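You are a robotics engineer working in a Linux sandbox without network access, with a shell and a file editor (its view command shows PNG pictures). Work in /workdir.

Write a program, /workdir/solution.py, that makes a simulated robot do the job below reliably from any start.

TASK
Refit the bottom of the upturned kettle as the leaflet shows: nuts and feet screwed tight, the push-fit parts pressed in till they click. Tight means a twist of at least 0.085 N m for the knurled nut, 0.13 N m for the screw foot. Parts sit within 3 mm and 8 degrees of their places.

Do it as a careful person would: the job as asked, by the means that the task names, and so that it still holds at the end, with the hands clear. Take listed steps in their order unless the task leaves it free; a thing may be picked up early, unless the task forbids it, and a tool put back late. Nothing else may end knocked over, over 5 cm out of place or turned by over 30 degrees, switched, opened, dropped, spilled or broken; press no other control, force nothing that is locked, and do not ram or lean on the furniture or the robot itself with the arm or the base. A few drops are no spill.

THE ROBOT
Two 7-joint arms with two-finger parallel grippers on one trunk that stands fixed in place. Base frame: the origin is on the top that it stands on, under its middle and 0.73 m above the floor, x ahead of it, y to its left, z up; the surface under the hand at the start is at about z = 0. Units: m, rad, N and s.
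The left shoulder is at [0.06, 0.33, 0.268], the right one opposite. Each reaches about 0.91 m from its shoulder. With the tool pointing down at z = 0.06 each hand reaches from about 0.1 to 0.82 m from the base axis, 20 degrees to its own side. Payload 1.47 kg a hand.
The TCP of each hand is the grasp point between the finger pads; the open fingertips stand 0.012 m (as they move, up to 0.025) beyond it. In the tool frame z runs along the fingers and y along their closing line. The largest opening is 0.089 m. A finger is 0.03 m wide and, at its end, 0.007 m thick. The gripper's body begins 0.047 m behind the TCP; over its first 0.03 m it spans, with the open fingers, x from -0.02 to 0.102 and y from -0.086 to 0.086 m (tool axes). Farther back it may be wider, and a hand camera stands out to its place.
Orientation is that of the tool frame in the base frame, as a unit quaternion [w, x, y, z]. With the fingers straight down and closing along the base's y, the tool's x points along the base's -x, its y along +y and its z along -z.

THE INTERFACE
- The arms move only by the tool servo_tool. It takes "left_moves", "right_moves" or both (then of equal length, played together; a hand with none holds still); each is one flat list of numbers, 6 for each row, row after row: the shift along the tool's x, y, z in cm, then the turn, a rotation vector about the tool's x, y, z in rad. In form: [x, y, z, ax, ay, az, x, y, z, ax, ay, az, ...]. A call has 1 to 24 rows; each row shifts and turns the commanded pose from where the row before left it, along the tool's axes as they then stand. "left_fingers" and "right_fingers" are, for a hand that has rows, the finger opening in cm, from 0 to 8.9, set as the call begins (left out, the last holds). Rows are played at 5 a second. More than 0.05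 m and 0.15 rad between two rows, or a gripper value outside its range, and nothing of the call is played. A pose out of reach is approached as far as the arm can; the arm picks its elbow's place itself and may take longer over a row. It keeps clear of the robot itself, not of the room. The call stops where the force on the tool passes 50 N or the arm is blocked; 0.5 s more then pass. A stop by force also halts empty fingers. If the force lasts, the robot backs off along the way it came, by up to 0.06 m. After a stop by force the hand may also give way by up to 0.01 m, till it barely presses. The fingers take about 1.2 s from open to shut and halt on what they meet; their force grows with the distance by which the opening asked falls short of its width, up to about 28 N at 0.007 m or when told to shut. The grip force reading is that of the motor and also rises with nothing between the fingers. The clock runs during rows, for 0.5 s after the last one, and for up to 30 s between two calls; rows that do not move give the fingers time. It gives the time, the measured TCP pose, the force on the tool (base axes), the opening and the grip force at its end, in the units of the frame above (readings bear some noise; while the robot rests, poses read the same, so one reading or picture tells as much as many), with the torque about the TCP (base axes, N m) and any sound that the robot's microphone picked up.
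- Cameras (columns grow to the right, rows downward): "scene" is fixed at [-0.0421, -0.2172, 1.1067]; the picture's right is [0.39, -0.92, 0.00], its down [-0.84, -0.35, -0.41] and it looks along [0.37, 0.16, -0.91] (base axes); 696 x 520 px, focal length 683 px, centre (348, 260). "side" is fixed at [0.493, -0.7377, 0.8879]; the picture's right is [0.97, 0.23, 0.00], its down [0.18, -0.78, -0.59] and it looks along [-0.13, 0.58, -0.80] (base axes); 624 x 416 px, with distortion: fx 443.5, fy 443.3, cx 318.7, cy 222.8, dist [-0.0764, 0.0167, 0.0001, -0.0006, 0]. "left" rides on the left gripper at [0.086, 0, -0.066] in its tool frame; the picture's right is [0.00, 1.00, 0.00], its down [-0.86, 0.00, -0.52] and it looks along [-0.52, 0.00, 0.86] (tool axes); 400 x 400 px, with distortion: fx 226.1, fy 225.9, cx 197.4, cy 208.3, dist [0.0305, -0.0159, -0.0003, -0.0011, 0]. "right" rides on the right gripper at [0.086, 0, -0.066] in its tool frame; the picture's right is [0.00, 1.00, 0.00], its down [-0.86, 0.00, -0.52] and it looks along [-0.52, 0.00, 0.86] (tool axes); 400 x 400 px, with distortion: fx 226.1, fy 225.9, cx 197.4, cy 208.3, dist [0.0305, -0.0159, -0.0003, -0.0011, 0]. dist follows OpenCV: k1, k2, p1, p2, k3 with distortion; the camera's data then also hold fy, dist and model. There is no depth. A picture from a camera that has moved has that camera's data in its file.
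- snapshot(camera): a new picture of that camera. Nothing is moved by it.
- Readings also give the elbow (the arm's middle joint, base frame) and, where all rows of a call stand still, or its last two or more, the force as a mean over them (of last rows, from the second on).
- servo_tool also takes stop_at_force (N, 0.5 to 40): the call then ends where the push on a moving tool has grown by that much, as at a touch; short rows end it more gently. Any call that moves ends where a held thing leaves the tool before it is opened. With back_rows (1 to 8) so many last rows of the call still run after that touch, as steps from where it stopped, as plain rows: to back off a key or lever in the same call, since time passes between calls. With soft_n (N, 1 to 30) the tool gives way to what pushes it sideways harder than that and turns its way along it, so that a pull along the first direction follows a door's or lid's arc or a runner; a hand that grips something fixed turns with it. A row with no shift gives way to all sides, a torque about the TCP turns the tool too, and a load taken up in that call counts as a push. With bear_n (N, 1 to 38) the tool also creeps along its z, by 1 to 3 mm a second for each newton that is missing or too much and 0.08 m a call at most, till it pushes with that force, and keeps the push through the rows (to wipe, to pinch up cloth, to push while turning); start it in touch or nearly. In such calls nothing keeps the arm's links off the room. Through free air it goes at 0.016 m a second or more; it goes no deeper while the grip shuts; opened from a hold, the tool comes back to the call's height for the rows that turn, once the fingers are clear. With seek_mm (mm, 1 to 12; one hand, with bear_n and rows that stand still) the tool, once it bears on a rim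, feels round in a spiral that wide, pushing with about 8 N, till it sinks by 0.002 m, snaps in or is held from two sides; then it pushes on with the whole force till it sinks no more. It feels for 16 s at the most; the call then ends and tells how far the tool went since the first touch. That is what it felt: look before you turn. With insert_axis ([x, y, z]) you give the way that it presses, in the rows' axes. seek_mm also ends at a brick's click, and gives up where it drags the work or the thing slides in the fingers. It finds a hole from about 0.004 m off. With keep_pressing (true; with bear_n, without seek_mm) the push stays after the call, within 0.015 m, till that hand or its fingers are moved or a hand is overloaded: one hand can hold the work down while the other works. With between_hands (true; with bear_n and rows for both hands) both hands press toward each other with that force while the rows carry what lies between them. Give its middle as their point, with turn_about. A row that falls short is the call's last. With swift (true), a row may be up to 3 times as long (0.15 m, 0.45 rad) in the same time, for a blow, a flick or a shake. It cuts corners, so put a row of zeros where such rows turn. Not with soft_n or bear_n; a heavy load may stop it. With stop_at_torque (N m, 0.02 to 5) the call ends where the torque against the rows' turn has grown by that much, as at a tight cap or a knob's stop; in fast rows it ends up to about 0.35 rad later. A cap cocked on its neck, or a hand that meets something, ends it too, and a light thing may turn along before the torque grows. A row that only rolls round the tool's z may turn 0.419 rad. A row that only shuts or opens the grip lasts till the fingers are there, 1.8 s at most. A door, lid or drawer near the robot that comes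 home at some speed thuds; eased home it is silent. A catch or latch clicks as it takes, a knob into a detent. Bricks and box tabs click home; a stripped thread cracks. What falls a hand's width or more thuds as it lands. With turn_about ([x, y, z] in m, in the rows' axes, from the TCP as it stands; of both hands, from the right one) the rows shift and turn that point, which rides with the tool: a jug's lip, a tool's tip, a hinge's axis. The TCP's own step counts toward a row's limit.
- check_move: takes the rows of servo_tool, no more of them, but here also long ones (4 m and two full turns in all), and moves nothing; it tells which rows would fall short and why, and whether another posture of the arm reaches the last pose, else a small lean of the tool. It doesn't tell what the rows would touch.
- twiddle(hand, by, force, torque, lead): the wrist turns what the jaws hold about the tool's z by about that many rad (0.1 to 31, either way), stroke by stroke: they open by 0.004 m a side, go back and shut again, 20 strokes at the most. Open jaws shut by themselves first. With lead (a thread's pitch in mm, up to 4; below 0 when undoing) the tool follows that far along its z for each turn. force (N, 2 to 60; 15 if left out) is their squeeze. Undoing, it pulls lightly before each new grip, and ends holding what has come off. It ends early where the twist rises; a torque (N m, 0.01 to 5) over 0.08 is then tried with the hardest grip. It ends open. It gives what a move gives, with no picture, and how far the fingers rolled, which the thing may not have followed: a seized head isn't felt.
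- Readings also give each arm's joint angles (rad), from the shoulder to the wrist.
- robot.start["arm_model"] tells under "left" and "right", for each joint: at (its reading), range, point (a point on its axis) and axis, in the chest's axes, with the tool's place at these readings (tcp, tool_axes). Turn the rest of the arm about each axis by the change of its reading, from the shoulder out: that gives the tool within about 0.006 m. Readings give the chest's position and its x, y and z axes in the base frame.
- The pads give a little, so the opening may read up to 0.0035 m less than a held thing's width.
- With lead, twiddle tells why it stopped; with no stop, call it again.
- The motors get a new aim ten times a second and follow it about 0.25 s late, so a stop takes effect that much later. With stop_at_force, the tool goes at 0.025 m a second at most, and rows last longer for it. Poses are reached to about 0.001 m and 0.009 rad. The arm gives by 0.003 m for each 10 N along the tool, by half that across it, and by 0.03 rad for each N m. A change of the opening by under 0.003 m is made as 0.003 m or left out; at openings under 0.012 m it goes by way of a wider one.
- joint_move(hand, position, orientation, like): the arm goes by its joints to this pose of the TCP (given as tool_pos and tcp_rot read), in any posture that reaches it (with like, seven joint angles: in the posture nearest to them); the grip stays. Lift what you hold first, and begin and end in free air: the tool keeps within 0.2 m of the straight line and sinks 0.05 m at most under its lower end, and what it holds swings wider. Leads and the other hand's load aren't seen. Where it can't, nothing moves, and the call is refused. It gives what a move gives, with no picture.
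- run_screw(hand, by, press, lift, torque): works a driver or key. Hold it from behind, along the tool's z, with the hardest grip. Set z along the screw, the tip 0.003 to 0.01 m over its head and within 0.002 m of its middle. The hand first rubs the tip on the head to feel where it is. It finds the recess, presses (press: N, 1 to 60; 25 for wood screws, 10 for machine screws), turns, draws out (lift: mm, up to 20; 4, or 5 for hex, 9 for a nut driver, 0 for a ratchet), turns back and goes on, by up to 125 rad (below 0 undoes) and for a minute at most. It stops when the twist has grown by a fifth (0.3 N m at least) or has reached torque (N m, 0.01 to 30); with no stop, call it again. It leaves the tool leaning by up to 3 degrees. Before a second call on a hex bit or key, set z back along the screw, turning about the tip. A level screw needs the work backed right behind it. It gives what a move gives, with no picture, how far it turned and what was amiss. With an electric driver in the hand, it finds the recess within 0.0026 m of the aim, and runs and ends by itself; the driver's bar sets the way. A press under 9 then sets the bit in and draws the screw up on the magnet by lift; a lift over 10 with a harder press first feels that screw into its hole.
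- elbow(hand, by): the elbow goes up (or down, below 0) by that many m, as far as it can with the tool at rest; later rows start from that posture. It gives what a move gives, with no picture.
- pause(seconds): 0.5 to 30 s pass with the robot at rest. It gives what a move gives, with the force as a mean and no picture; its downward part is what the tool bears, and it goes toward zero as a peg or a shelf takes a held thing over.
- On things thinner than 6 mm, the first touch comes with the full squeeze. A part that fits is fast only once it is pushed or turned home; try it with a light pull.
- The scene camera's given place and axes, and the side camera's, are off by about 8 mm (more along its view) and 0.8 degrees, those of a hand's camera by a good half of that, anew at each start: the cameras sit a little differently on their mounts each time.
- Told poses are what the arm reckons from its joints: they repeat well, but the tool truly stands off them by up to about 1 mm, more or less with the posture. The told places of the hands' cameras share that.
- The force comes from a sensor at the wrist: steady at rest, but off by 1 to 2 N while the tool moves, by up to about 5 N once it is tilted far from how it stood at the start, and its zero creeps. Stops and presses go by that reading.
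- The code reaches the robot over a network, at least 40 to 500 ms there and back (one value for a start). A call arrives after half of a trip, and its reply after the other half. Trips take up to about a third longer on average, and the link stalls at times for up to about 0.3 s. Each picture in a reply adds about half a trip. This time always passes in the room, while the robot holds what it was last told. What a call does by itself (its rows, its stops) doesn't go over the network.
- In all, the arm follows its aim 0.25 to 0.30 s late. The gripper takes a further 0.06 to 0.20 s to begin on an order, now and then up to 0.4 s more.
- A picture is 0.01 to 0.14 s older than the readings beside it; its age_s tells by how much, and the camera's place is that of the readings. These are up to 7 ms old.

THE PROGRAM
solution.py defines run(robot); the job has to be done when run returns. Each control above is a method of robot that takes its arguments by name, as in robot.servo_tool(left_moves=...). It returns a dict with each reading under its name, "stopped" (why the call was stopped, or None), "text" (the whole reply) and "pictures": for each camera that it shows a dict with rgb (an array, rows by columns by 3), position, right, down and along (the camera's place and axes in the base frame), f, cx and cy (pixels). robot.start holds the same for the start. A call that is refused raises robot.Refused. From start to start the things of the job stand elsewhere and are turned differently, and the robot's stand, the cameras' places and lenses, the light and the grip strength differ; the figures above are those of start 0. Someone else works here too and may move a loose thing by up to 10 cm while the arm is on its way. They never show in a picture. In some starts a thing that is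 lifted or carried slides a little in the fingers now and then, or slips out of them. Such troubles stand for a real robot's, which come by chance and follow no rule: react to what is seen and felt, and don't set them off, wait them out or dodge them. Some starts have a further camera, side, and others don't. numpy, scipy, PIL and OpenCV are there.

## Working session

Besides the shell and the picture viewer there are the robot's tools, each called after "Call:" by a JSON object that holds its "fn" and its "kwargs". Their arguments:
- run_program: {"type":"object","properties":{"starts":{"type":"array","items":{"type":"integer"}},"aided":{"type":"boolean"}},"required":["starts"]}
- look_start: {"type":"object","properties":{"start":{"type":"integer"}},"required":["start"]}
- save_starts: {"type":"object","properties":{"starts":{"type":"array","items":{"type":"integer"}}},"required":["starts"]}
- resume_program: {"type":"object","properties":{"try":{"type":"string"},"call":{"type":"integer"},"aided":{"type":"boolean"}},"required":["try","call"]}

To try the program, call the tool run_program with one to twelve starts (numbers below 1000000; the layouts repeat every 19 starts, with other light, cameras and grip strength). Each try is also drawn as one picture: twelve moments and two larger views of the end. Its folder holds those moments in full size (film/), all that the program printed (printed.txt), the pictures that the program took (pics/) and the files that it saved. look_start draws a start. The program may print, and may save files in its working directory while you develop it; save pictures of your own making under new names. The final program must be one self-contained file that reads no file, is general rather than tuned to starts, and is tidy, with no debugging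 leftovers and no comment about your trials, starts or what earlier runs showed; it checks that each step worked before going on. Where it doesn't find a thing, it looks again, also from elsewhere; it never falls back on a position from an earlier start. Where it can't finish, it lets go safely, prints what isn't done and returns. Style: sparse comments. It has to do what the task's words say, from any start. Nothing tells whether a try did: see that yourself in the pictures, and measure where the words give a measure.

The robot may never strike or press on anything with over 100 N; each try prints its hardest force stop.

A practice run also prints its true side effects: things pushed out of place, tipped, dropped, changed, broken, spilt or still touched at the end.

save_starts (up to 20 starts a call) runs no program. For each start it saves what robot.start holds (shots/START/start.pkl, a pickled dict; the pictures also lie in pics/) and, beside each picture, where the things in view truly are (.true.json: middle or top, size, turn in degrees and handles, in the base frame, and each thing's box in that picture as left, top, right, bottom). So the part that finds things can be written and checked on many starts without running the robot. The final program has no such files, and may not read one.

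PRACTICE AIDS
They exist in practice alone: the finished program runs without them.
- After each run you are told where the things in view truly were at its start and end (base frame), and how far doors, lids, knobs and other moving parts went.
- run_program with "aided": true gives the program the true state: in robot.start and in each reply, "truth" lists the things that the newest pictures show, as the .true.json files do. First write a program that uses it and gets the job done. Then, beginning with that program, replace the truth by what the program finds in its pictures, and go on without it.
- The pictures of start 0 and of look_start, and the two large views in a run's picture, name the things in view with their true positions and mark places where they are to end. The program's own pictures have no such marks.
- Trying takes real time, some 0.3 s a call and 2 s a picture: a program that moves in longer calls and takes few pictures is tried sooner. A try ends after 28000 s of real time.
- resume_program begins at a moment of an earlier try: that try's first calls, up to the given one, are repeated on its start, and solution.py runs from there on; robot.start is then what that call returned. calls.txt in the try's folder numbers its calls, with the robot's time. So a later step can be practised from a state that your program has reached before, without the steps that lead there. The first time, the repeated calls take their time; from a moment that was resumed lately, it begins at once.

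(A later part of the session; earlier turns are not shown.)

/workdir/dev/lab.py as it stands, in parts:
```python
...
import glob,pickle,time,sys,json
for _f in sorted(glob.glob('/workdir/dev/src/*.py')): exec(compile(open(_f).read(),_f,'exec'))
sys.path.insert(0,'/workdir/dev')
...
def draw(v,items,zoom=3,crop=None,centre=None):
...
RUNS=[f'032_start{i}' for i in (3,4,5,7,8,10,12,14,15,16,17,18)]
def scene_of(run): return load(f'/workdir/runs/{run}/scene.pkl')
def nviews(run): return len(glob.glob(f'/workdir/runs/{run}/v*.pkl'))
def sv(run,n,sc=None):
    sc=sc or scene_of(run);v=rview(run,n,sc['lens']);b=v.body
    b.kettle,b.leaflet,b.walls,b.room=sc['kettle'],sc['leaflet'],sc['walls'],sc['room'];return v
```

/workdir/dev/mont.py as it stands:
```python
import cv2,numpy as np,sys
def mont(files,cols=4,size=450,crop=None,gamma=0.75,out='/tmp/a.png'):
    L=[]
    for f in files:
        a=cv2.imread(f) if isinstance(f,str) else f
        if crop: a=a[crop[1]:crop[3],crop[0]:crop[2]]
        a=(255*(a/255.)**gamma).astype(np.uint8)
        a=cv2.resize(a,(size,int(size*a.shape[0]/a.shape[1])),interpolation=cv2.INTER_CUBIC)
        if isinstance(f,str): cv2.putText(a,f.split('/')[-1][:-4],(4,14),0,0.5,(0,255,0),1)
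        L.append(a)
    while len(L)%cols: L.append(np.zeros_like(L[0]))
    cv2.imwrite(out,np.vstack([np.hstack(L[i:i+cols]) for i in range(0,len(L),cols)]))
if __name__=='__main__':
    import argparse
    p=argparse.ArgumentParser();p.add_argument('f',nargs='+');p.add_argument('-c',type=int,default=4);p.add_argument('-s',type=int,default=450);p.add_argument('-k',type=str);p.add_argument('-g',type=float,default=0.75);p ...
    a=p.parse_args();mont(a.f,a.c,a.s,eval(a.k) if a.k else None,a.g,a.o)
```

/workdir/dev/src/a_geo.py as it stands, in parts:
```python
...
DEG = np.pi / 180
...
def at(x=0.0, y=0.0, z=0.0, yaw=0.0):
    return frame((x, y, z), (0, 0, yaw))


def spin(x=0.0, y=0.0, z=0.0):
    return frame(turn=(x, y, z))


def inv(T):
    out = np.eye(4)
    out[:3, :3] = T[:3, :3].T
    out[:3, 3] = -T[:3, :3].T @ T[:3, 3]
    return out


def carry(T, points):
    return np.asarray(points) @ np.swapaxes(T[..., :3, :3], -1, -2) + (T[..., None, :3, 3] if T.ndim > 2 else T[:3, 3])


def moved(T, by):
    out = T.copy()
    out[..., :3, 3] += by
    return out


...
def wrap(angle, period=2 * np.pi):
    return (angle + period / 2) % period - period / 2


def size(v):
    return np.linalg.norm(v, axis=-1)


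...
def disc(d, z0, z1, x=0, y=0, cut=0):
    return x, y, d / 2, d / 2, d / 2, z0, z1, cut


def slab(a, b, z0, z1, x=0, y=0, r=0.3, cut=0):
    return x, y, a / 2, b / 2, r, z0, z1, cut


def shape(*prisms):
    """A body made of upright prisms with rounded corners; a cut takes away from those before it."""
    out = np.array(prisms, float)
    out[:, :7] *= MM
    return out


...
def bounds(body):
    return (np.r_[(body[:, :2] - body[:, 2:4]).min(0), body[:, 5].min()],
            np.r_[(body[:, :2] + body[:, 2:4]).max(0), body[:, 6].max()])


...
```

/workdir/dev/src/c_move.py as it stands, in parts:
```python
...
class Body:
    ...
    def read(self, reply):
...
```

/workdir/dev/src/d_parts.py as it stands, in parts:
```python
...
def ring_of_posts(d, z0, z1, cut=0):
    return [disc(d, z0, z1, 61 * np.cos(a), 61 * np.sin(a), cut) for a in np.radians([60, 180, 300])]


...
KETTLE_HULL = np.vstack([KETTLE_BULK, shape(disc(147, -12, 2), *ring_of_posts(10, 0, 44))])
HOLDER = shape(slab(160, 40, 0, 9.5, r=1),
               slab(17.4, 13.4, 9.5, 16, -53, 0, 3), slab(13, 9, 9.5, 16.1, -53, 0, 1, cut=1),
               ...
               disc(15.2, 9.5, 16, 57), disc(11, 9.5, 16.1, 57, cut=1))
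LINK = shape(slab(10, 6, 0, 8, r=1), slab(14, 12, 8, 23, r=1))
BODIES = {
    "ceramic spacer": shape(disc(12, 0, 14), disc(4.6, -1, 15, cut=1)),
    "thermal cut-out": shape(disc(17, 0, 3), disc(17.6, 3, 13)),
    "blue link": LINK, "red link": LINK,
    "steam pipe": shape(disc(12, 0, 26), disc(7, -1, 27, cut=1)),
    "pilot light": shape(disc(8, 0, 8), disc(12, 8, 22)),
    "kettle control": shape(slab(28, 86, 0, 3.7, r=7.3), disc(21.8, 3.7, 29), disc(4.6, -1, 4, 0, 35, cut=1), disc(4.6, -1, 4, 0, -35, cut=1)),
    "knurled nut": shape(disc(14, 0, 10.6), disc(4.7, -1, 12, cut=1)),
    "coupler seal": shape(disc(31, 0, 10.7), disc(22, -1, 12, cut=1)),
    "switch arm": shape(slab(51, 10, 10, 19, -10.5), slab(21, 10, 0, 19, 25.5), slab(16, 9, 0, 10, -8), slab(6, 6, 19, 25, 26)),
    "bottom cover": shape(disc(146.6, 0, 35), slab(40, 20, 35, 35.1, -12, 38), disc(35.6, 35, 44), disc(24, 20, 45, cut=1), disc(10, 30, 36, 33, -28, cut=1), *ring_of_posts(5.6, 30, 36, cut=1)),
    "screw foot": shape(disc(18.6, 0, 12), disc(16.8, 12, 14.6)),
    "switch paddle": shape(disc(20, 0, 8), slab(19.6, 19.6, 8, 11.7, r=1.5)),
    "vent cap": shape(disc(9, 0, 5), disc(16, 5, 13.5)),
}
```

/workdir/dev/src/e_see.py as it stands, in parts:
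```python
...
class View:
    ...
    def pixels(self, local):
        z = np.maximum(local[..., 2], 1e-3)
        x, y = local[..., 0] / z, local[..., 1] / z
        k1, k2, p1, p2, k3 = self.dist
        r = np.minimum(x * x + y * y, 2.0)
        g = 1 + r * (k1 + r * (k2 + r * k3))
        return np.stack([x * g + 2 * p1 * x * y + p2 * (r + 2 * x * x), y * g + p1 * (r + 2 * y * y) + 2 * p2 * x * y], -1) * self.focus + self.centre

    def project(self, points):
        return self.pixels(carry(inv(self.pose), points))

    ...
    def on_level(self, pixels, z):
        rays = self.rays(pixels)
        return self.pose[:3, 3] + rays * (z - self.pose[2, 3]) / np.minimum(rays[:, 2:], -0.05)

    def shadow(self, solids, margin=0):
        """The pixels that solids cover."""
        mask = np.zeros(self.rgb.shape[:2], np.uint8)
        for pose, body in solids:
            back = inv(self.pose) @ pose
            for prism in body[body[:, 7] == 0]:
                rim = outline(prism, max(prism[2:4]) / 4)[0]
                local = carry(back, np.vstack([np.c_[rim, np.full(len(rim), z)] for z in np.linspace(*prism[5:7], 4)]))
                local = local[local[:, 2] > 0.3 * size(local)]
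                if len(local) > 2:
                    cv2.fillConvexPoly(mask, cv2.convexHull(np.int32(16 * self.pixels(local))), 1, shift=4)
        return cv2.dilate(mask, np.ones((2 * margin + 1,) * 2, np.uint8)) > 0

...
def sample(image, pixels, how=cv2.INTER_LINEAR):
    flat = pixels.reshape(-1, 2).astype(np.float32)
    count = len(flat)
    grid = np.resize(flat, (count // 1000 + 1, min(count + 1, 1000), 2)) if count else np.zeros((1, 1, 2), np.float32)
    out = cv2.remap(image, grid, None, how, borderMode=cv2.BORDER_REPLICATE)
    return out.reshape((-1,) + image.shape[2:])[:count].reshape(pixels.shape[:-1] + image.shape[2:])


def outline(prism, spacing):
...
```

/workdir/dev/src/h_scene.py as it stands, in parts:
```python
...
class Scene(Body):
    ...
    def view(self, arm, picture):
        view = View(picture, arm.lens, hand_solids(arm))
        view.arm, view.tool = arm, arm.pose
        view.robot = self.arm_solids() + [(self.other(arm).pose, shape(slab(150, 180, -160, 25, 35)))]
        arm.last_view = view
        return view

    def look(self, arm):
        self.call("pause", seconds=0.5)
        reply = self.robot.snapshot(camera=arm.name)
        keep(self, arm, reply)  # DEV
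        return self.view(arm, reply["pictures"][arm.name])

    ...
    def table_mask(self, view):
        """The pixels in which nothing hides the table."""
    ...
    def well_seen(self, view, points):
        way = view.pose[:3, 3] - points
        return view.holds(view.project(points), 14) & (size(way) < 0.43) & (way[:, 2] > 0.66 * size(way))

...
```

View /tmp/a.png

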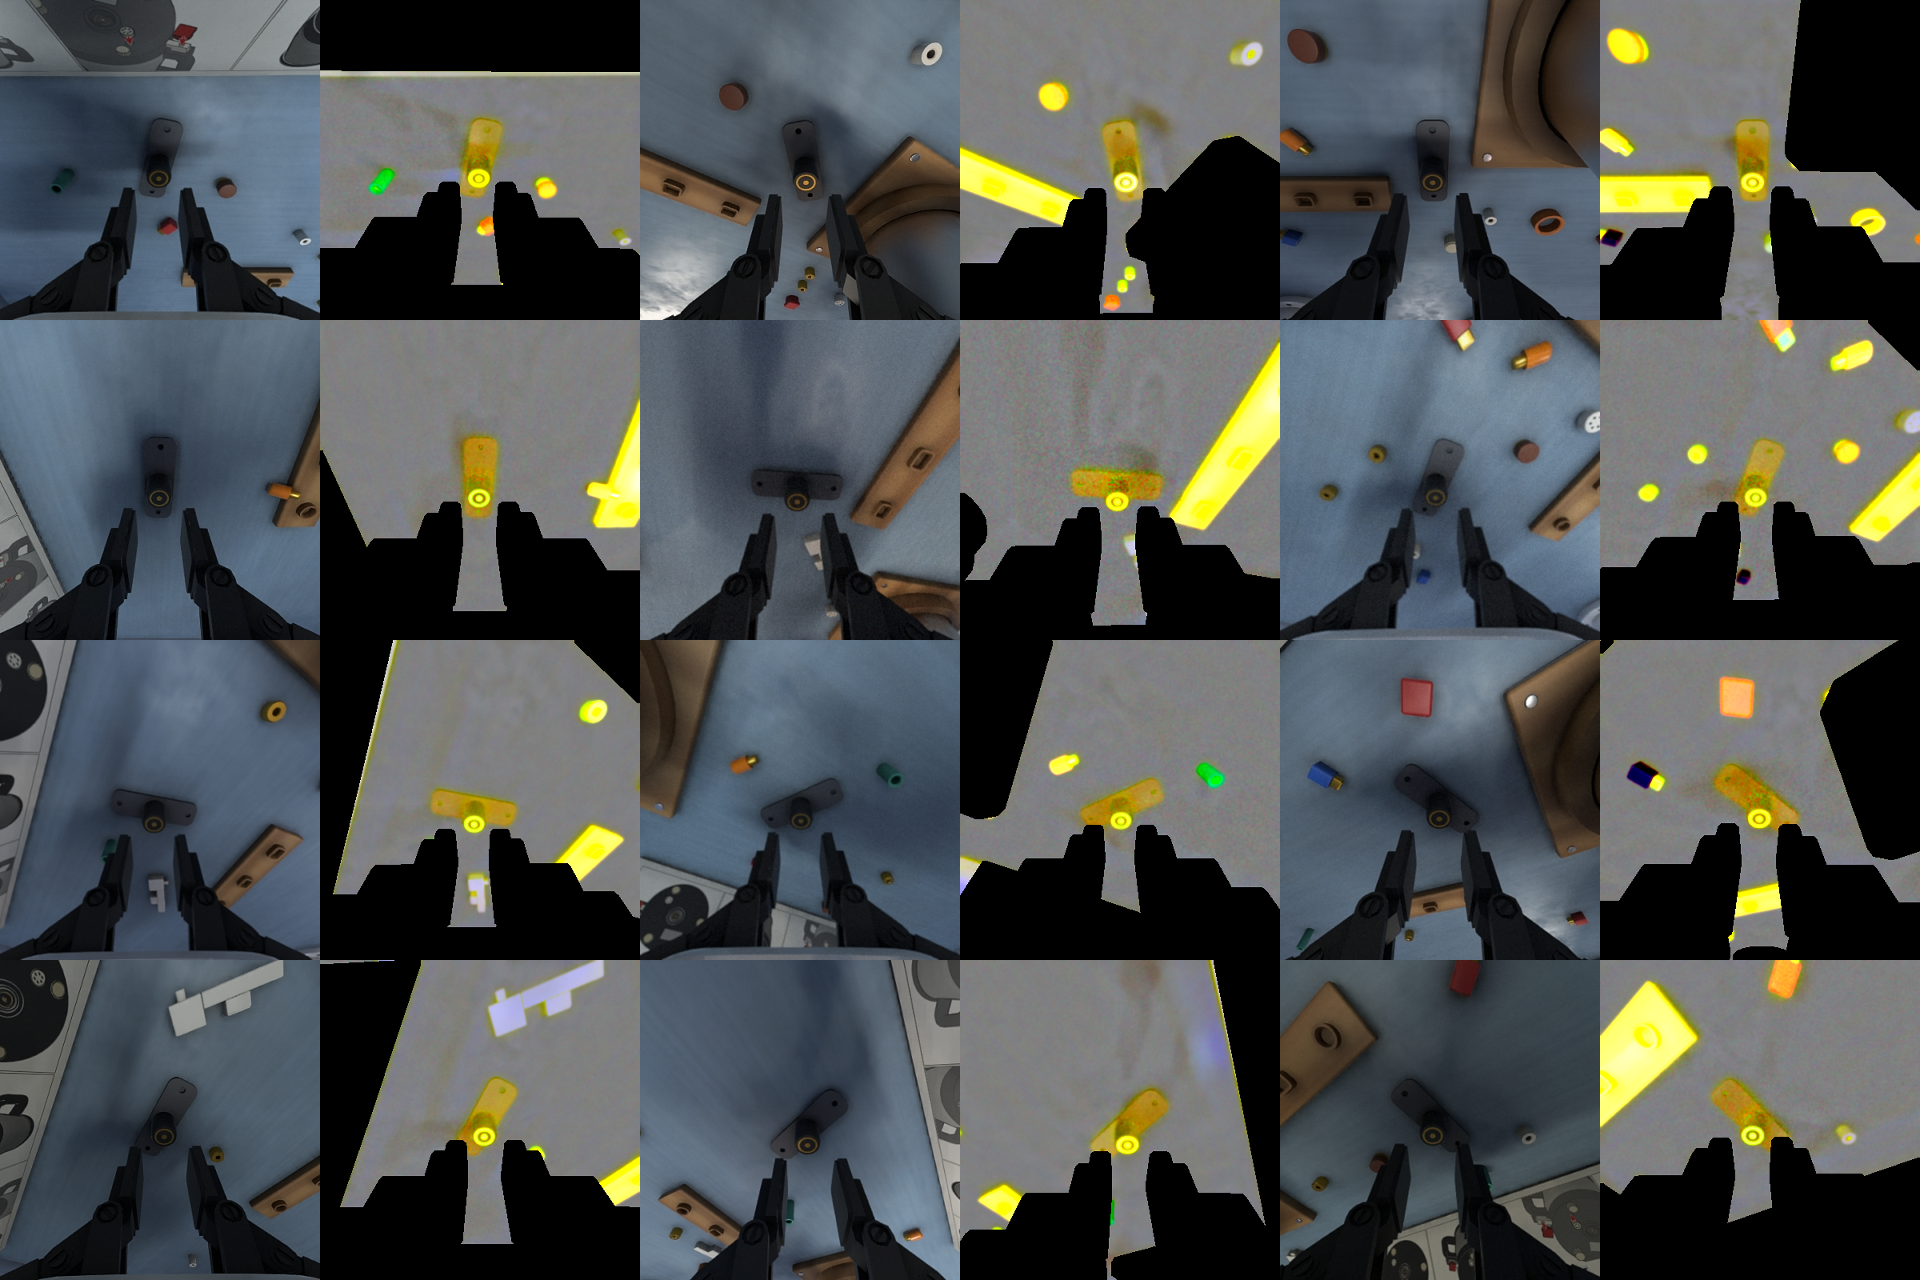

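```bash
cd /workdir/dev; python3 - <<'E'
s=open('src/d_parts.py').read()
i=s.index('HOLDER = shape')
s=s[:i]+'''LINK = shape(slab(10, 6, 0, 8, r=1), slab(14, 12, 8, 23, r=1))
UPRIGHT, FLIPPED, ON_FACE, ON_BACK, ON_END = np.eye(4), spin(x=np.pi), spin(x=np.pi / 2), spin(x=-np.pi / 2), spin(y=np.pi / 2)


class Kind:
    """A sort of thing: its shape, the paint of its prisms, and how it can rest, with the turn (degrees) that repeats its look."""

    def __init__(self, name, body, paint, rests, trim=None):
        self.name, self.body, self.paint = name, body, paint
        self.paints = [(trim or {}).get(i, paint) for i in range(len(body))]
        low, high = bounds(body)
        self.middle, self.extent = (low + high) / 2, high - low
        self.rests = []
        for turn, period in rests:
            self.rests.append((at(z=np.abs(turn[2, :3]) @ self.extent / 2) @ turn @ at(*-self.middle), period * DEG))
        self.period = self.rests[0][1]


SPACER = Kind("ceramic spacer", shape(disc(12, 0, 14), disc(4.6, -1, 15, cut=1)), "white", [(UPRIGHT, 0), (ON_FACE, 180)])
CUT_OUT = Kind("thermal cut-out", shape(disc(17, 0, 3), disc(17.6, 3, 13)), "brown", [(UPRIGHT, 0), (ON_FACE, 360), (FLIPPED, 0)], {0: "brass"})
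BLUE_LINK, RED_LINK = (Kind(paint + " link", LINK, paint, [(UPRIGHT, 180), (ON_FACE, 360), (ON_END, 360), (FLIPPED, 180)], {0: "brass"})
                       for paint in ("blue", "red"))
PIPE = Kind("steam pipe", shape(disc(12, 0, 26), disc(7, -1, 27, cut=1)), "green", [(UPRIGHT, 0), (ON_FACE, 180)])
PILOT = Kind("pilot light", shape(disc(8, 0, 8), disc(12, 8, 22.5)), "amber", [(UPRIGHT, 0), (ON_FACE, 360)], {0: "brass"})
CONTROL = Kind("kettle control", shape(slab(28, 86, 0, 3.7, r=7.3), disc(21.8, 3.7, 29), disc(16.4, 29, 29.1), disc(4.6, -1, 4, 0, 35, cut=1), disc(4.6, -1, 4, 0, -35, cut=1)),
               "dark", [(UPRIGHT, 180), (ON_END, 360), (FLIPPED, 180)], {2: "brass"})
NUT = Kind("knurled nut", shape(disc(14, 0, 10.6), disc(4.7, -1, 12, cut=1)), "brass", [(UPRIGHT, 0), (ON_FACE, 180)])
SEAL = Kind("coupler seal", shape(disc(31, 0, 10.7), disc(22, -1, 12, cut=1)), "rubber", [(UPRIGHT, 0), (ON_FACE, 180)])
SWITCH_ARM = Kind("switch arm", shape(slab(51, 10, 10, 19, -10.5), slab(21, 10, 0, 19, 25.5), slab(16, 9, 0, 10, -8), slab(6, 6, 19, 25, 26)),
                  "white", [(UPRIGHT, 360), (ON_FACE, 360), (ON_BACK, 360), (FLIPPED, 360)])
COVER = Kind("bottom cover", shape(disc(146.6, 0, 35), slab(40, 20, 35, 35.1, -12, 38), disc(35.6, 35, 44), disc(24, 20, 45, cut=1),
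                                   disc(10, 30, 36, 33, -28, cut=1), *ring_of_posts(5.6, 30, 36, cut=1)), None, [(UPRIGHT, 360)])
FOOT = Kind("screw foot", shape(disc(18.6, 0, 12), disc(16.8, 12, 14.6), disc(5.4, -1, 9, cut=1)), "beige", [(UPRIGHT, 0), (ON_FACE, 360), (FLIPPED, 0)])
PADDLE = Kind("switch paddle", shape(disc(20, 0, 8), slab(19.6, 19.6, 8, 11.7, r=1.5), slab(7, 7, -1, 7, cut=1)), "red", [(UPRIGHT, 90), (ON_FACE, 360), (FLIPPED, 90)])
VENT = Kind("vent cap", shape(disc(9, 0, 5), disc(16, 5, 13.5)), "white", [(UPRIGHT, 0), (ON_FACE, 360), (FLIPPED, 0)])
HOLDER = Kind("holder", shape(slab(160, 40, 0, 9.5, r=1), slab(17.4, 13.4, 9.5, 16, -53, 0, 3), slab(17.4, 13.4, 9.5, 16, 2, 0, 3), slab(15, 15, 9.5, 16, 55, 0, 6)),
              "wood", [(UPRIGHT, 180)])
KINDS = [SPACER, CUT_OUT, BLUE_LINK, RED_LINK, PIPE, PILOT, CONTROL, NUT, SEAL, SWITCH_ARM, FOOT, PADDLE, VENT, HOLDER]
'''
open('src/d_parts.py','w').write(s)
s=open('src/e_see.py').read()
s=s.replace('''                rim = outline(prism, max(prism[2:4]) / 4)[0]
                local = carry(back, np.vstack([np.c_[rim, np.full(len(rim), z)] for z in np.linspace(*prism[5:7], 4)]))
                local = local[local[:, 2] > 0.3 * size(local)]''','''                rim = outline(prism, min(max(prism[2:4]) / 4, 0.02))[0]
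                heights = np.linspace(*prism[5:7], 2 + int((prism[6] - prism[5]) / 0.02))
                local = carry(back, np.vstack([np.c_[rim, np.full(len(rim), z)] for z in heights]))
                local = local[local[:, 2] > 0.3 * size(local)]''')
open('src/e_see.py','w').write(s)
E
cat > src/g_spot.py <<'E'


# ---------------------------------------------------------------- finding the parts

# Each paint against the table's colour: hue and its spread (degrees), strength and its spread (logarithmic).
PAINTS = {"white": (44, 9, 0.19, 0.3), "beige": (53, 7, 0.3, 0.22), "brass": (68, 9, 0.9, 0.45), "amber": (53, 6, 1.1, 0.3),
          "rubber": (40, 6, 0.78, 0.25), "brown": (27, 8, 0.58, 0.35), "red": (7, 10, 1.05, 0.45), "green": (155, 22, 0.42, 0.5),
          "blue": (-114, 22, 0.5, 0.5), "wood": (45, 6, 0.6, 0.25), "dark": (25, 40, 0.14, 0.5)}
TINT_MIX = np.float32([[1, 0, 1 / 12], [-1, 1, 1 / 12], [0, -1, 1 / 12]])


class Thing:
    def __init__(self, kind, pose, trust):
        self.kind, self.pose, self.trust = kind, pose, trust

    @property
    def middle(self):
        return carry(self.pose, self.kind.middle)

    @property
    def solid(self):
        return self.pose, self.kind.body


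def tints(view, clear):
    """How each pixel's colour (two numbers) and lightness differ from the table round it."""
    logs = np.log(cv2.GaussianBlur(view.rgb, (0, 0), 0.8) + 8) @ TINT_MIX
    small, clear = cv2.resize(logs, None, fx=0.25, fy=0.25, interpolation=cv2.INTER_AREA), clear[2::4, 2::4]
    usual = np.median(small[clear], 0)
    plain = clear & (size((small - usual)[..., :2]) < 0.15)
    filled = small[tuple(ndimage.distance_transform_edt(~plain, return_distances=False, return_indices=True))]
    table = (cv2.medianBlur(np.uint8(np.clip((filled - usual) * 300 + 128, 0, 255)), 29) - 128.0) / 300 + usual
    for _ in range(2):
        weight = np.float32(clear & (size(small - table) < 0.05))[..., None] * np.ones(3)
        table = (cv2.GaussianBlur(small * weight, (0, 0), 3) + 0.03 * table) / (cv2.GaussianBlur(weight, (0, 0), 3) + 0.03)
    return logs - cv2.resize(np.float32(table), logs.shape[1::-1])


class Evidence:
    """For each pixel and paint a vote, from -1 (bare table) to 1."""

    def __init__(self, view, clear):
        self.view, self.clear = view, clear
        tint = tints(view, clear)
        colour = size(tint[..., :2])
        strength = np.hypot(colour, np.minimum(tint[..., 2], 0) * 0.5 * (colour < 0.25))
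        peak = np.maximum(cv2.dilate(strength, np.ones((4, 4), np.uint8)), 0.13)
        peak = np.where(strength > 0.25, np.minimum(peak, 1.6 * strength), peak)
        self.filled = np.clip((strength / peak - 0.52) * 6, -1, 1) * clear
        hue = np.degrees(np.arctan2(tint[..., 1], tint[..., 0]))
        self.votes = {}
        for paint, (own, spread, strong, leeway) in PAINTS.items():
            miss = (wrap(hue - own, 360) / spread) ** 2 + (np.log(peak / strong) / leeway) ** 2
            if paint in ("white", "beige", "dark"):
                miss += (np.maximum(tint[..., 2] + 0.04 if paint == "dark" else -tint[..., 2] - 0.06, 0) / 0.04) ** 2
            self.votes[paint] = np.float32(np.minimum(self.filled, 0) + np.maximum(self.filled, 0) * np.exp(-miss / 2))

    def stamps(self, kind, poses):
        """For each pose: the corner of a patch of the picture, and which prism shows in each of its pixels."""
        eyes = carry(np.linalg.inv(poses), self.view.pose[None, :3, 3])[:, 0]
        rims = []
        for prism in kind.body:
            rim = outline(prism, max(prism[2:4]) / 2.5)[0]
            rims.append(self.view.project(carry(poses, np.vstack([np.c_[rim, np.full(len(rim), np.clip(z, 0, kind.extent[2]))] for z in prism[5:7]]))))
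        every = np.concatenate(rims, 1)
        centres = np.c_[kind.body[:, :2], kind.body[:, 5:7].mean(1)]
        for i, eye in enumerate(eyes):
            corner = np.floor(every[i].min(0)).astype(int) - 5
            stamp = np.zeros(np.minimum(every[i].max(0) - corner + 6, 900).astype(int)[::-1], np.uint8)
            for j in np.argsort(-size(centres - eye)):
                if not kind.body[j, 7]:
                    cv2.fillConvexPoly(stamp, cv2.convexHull(np.int32(16 * shrunk(rims[j][i] - corner))), int(j) + 1, shift=4)
            if kind is SEAL:
                ends = [cv2.fillConvexPoly(0 * stamp, np.int32(16 * (end - corner)), 1, shift=4) for end in np.split(rims[1][i], 2)]
                stamp[ends[0] & ends[1] > 0] = 0
            yield corner, stamp

    def rate(self, kind, corner, stamp, reach=0):
        """The votes for a stamp at each shift within reach."""
        wide = np.array(stamp.shape[::-1]) + 2 * reach
        total = 0
        for paint in set(kind.paints):
            own = np.float32([0] + [paint == other for other in kind.paints])[stamp]
            total = total + cv2.matchTemplate(patch(self.votes[paint], corner - reach, wide), own, cv2.TM_CCORR)
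        return total

    def candidates(self, kind, pixel, area):
        """The best pose for each way of resting that fits a patch of the kind's paint."""
        for rest, period in kind.rests:
            origin = self.view.on_level(pixel, carry(rest, kind.middle)[2])[0] * (1, 1, 0)
            spacing = np.clip(0.005 / size(kind.extent[:2]) * 2, 0.08, 0.3)
            poses = np.array([at(*origin, yaw) @ rest for yaw in np.linspace(0, period, int(period / spacing) + 1, endpoint=False)])
            best = (0,)
            for pose, (corner, stamp) in zip(poses, self.stamps(kind, poses)):
                covers = np.count_nonzero(stamp)
                if not 0.12 * covers < area < 4 * covers:
                    break
                reach = int(2 + 0.5 * np.sqrt(covers))
                _, score, _, shift = cv2.minMaxLoc(self.rate(kind, corner, stamp, reach))
                if score > best[0]:
                    best = score, pose, corner, np.array(shift) - reach, stamp
            if best[0]:
                score, pose, corner, shift, stamp = best
                middle = carry(pose, kind.middle)
                pose = moved(pose, self.view.on_level(self.view.project(middle) + shift, middle[2])[0] - middle)
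                yield score * (0.93 if rest[2, 2] < -0.5 else 1), kind, pose, corner + shift, stamp

    def quality(self, kind, corner, stamp):
        """Votes inside count for a thing; its paint running on round it, and pixels not seen, count against it."""
        wide, inside = stamp.shape[::-1], np.uint8(stamp > 0)
        near = cv2.dilate(inside, np.ones((9, 9), np.uint8)) > 0
        ring = near & ~cv2.dilate(inside, np.ones((3, 3), np.uint8)).astype(bool)
        spill = np.maximum(patch(self.votes[kind.paint], corner, wide)[ring], 0).mean()
        hidden = 1 - patch(np.float32(self.clear), corner, wide)[near].mean()
        return self.rate(kind, corner, stamp)[0, 0] / inside.sum() - 2 * spill - 0.5 * hidden

    def things(self):
        found, tried = [], set()
        for _ in range(2):
            options = []
            for paint, votes in self.votes.items():
                _, _, stats, centres = cv2.connectedComponentsWithStats(cv2.morphologyEx(np.uint8(votes > 0.35), cv2.MORPH_CLOSE, np.ones((3, 3))))
                for area, pixel in zip(stats[1:, 4], centres[1:]):
                    if area > 14 and (paint, *pixel) not in tried:
                        tried.add((paint, *pixel))
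                        options += [option for kind in KINDS if kind.paint == paint for option in self.candidates(kind, pixel, area)]
            for _, kind, pose, corner, stamp in sorted(options, key=lambda option: -option[0]):
                quality = self.quality(kind, corner, stamp)
                if quality > 0.25:
                    found.append(Thing(kind, pose, quality))
                    self.forget(corner, stamp, kind)
        return found

    def forget(self, corner, stamp, kind):
        shift = np.float32([[1, 0, corner[0]], [0, 1, corner[1]]])
        taken = cv2.warpAffine(cv2.dilate(stamp, np.ones((3, 3), np.uint8)), shift, tuple(self.view.limits), flags=cv2.INTER_NEAREST) > 0
        for votes in self.votes.values():
            votes[taken] = 0


def shrunk(corners):
    """Takes off the half pixel that drawing a polygon adds."""
    out = corners - corners.mean(0)
    return corners - 0.5 * out / (size(out)[:, None] + 1e-6)


def patch(image, corner, wide):
    """A part of an image, with zeros where it lies outside."""
    return cv2.warpAffine(image, np.float32([[1, 0, -corner[0]], [0, 1, -corner[1]]]), tuple(int(w) for w in wide), flags=cv2.INTER_NEAREST)
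E
cat > /tmp/d1.py <<'E'
import sys;sys.path.insert(0,'/workdir/dev')
from lab import *
import collections
def covmask(v,sc):
    t=[t for t in v.truth if t['name']=='bottom cover'] or [t for t in sc['things'] if t['name']=='bottom cover'][:1]
    return v.shadow([(at(*t[0]['centre'][:2]),COVER.body)],3)
rows=collections.defaultdict(list);bad=[];miss=[];tt=[]
for run in RUNS[int(sys.argv[1])::int(sys.argv[2])]:
    sc=scene_of(run)
    for n in range(3,nviews(run)+1):
        v=sv(run,n,sc);clear=v.body.table_mask(v)&~covmask(v,sc)
        if clear.mean()<.05: continue
        t0=time.time();ev=Evidence(v,clear);F=ev.things();tt.append(time.time()-t0)
        T=v.truth+sc['things']
        for f in F:
            if f.kind is HOLDER: rows['holder'].append((f.trust,0));continue
            d,t=min(((size(f.middle[:2]-t['centre'][:2]),t) for t in T),key=lambda a:a[0]+.01*(a[1]['name']!=f.kind.name))
            good=v.body.well_seen(v,f.middle[None])[0]
            if d<.008 and t['name']==f.kind.name and abs(np.degrees(np.arccos(f.pose[2,2].clip(-1,1)))-t['tilt'])<45: rows[f.kind.name].append((f.trust,d))
            elif d>.02 and f.kind in(VENT,FOOT) and f.trust>.5 and f.pose[2,2]>.9: rows['x '+f.kind.name].append((f.trust,0))
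            elif good: bad.append((run,n,f,t['name'],d,v))
        for t in v.truth:
            c=np.array(t['centre']);u=v.project(c)
            if t['name'] in[k.name for k in KINDS] and v.body.well_seen(v,c[None])[0] and sample(cv2.erode(np.float32(clear),np.ones((25,25))),u[None])[0]>.5 and not any(size(f.middle-c)<.012 for f in F): miss.append((run,n,t,v))
print('time',np.mean(tt),np.max(tt))
for k,L in rows.items():
    L=np.array(L);print(f'{k:16s}',len(L),np.percentile(L[:,0],[3,25,50,90]).round(2),(np.percentile(L[:,1],[50,90,99])*1000).round(1))
print(collections.Counter((b[2].kind.name,round(b[2].pose[2,2]),b[3] if b[4]<.02 else None) for b in bad));print(collections.Counter(m[2]['name'] for m in miss))
ims=[]
def crop(v,u,txt,items=()):
    im=draw(v,items,zoom=3,crop=60,centre=u).copy()
    for k,t in enumerate(txt): cv2.putText(im,t,(2,12+13*k),0,.42,(0,255,0),1)
    return im
bad.sort(key=lambda b:-b[2].trust)
for run,n,f,name,d,v in bad[:40]: ims.append(crop(v,v.project(f.middle),[f'{run[9:]}/{n} {f.trust:.2f} z{f.pose[2,2]:.0f}',f.kind.name]))
for run,n,t,v in miss[:30]: ims.append(crop(v,v.project(np.array(t['centre'])),[f'{run[9:]}/{n} MISS',t['name']]))
mont(ims,10,180,gamma=.8)
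E
python3 /tmp/d1.py 0 3
```

```text
time 0.6143077772055099 1.6482534408569336
holder           26 [0.26 0.41 0.51 0.63] [0. 0. 0.]
switch arm       28 [0.42 0.61 0.72 0.85] [1.9 3.2 4.5]
kettle control   26 [0.32 0.42 0.55 0.62] [1.9 4.8 5.5]
switch paddle    47 [0.62 0.76 0.82 0.89] [1.5 2.7 3.7]
pilot light      37 [0.31 0.41 0.48 0.6 ] [1.6 3.6 6.1]
thermal cut-out  39 [0.45 0.59 0.64 0.75] [1.4 2.4 3.5]
ceramic spacer   56 [0.41 0.58 0.66 0.78] [1.3 2.9 4.2]
knurled nut      34 [0.3  0.56 0.68 0.77] [1.1 2.3 2.9]
screw foot       39 [0.53 0.71 0.81 0.92] [1.4 2.6 2.9]
red link         35 [0.37 0.57 0.67 0.75] [1.2 2.7 4.1]
blue link        29 [0.28 0.5  0.58 0.68] [1.8 6.1 7.5]
coupler seal     29 [0.36 0.52 0.56 0.68] [1.2 3.5 5.5]
steam pipe       21 [0.31 0.43 0.52 0.74] [1.4 2.2 2.9]
x vent cap       5 [0.85 0.88 0.89 0.92] [0. 0. 0.]
x screw foot     9 [0.64 0.7  0.87 0.91] [0. 0. 0.]
vent cap         7 [0.75 0.84 0.91 0.93] [0.8 1.5 2. ]
Counter({('screw foot', 0, 'screw foot'): 47, ('knurled nut', 0, 'knurled nut'): 18, ('vent cap', 0, None): 15, ('screw foot', 0, None): 8, ('ceramic spacer', 0, 'ceramic spacer'): 6, ('switch arm', 0, None): 4, ('pilot light', 1, 'pilot light'): 4, ('switch arm', 1, None): 3, ('blue link', 1, 'blue link'): 3, ('blue link', 0, 'blue link'): 2, ('steam pipe', 0, 'steam pipe'): 2, ('switch paddle', 0, 'switch paddle'): 1, ('knurled nut', 0, 'kettle control'): 1, ('ceramic spacer', 0, None): 1, ('knurled nut', 0, 'red link'): 1, ('vent cap', 0, 'vent cap'): 1})
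Counter({'blue link': 6})
```

View /tmp/a.png

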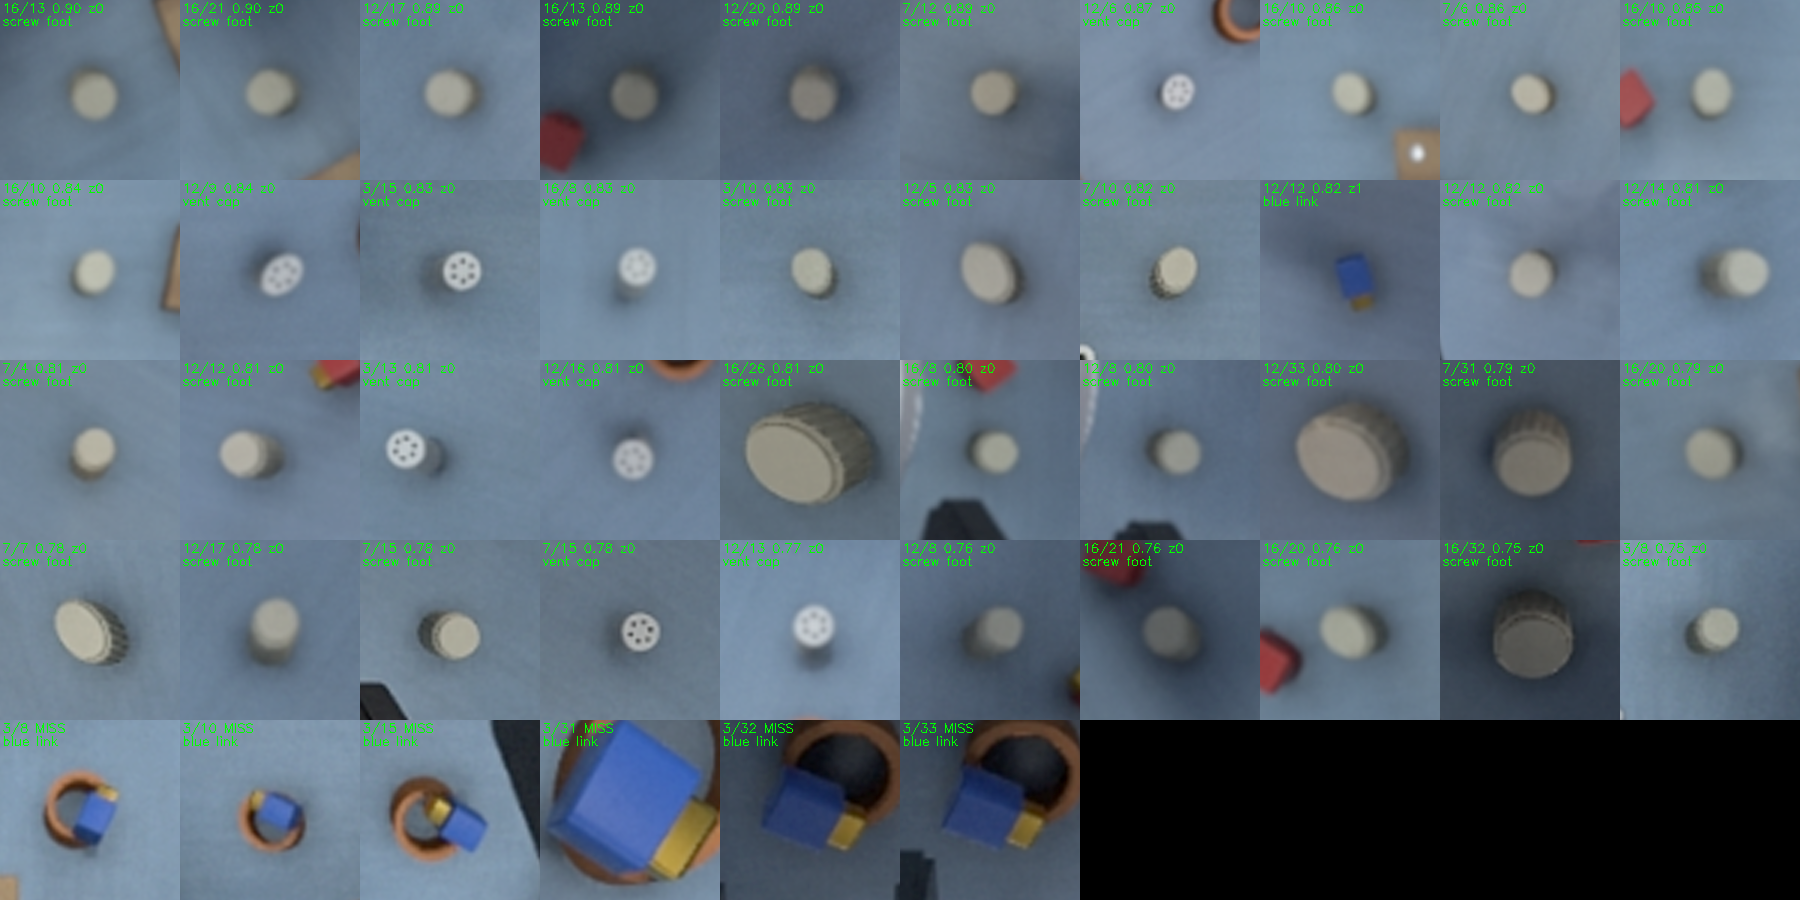

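```bash
cd /workdir/dev; ls src; wc -l src/g_spot.py
```

```text
a_geo.py
b_arm.py
c_move.py
d_parts.py
e_see.py
f_find.py
g_spot.py
h_scene.py
149 src/g_spot.py
```

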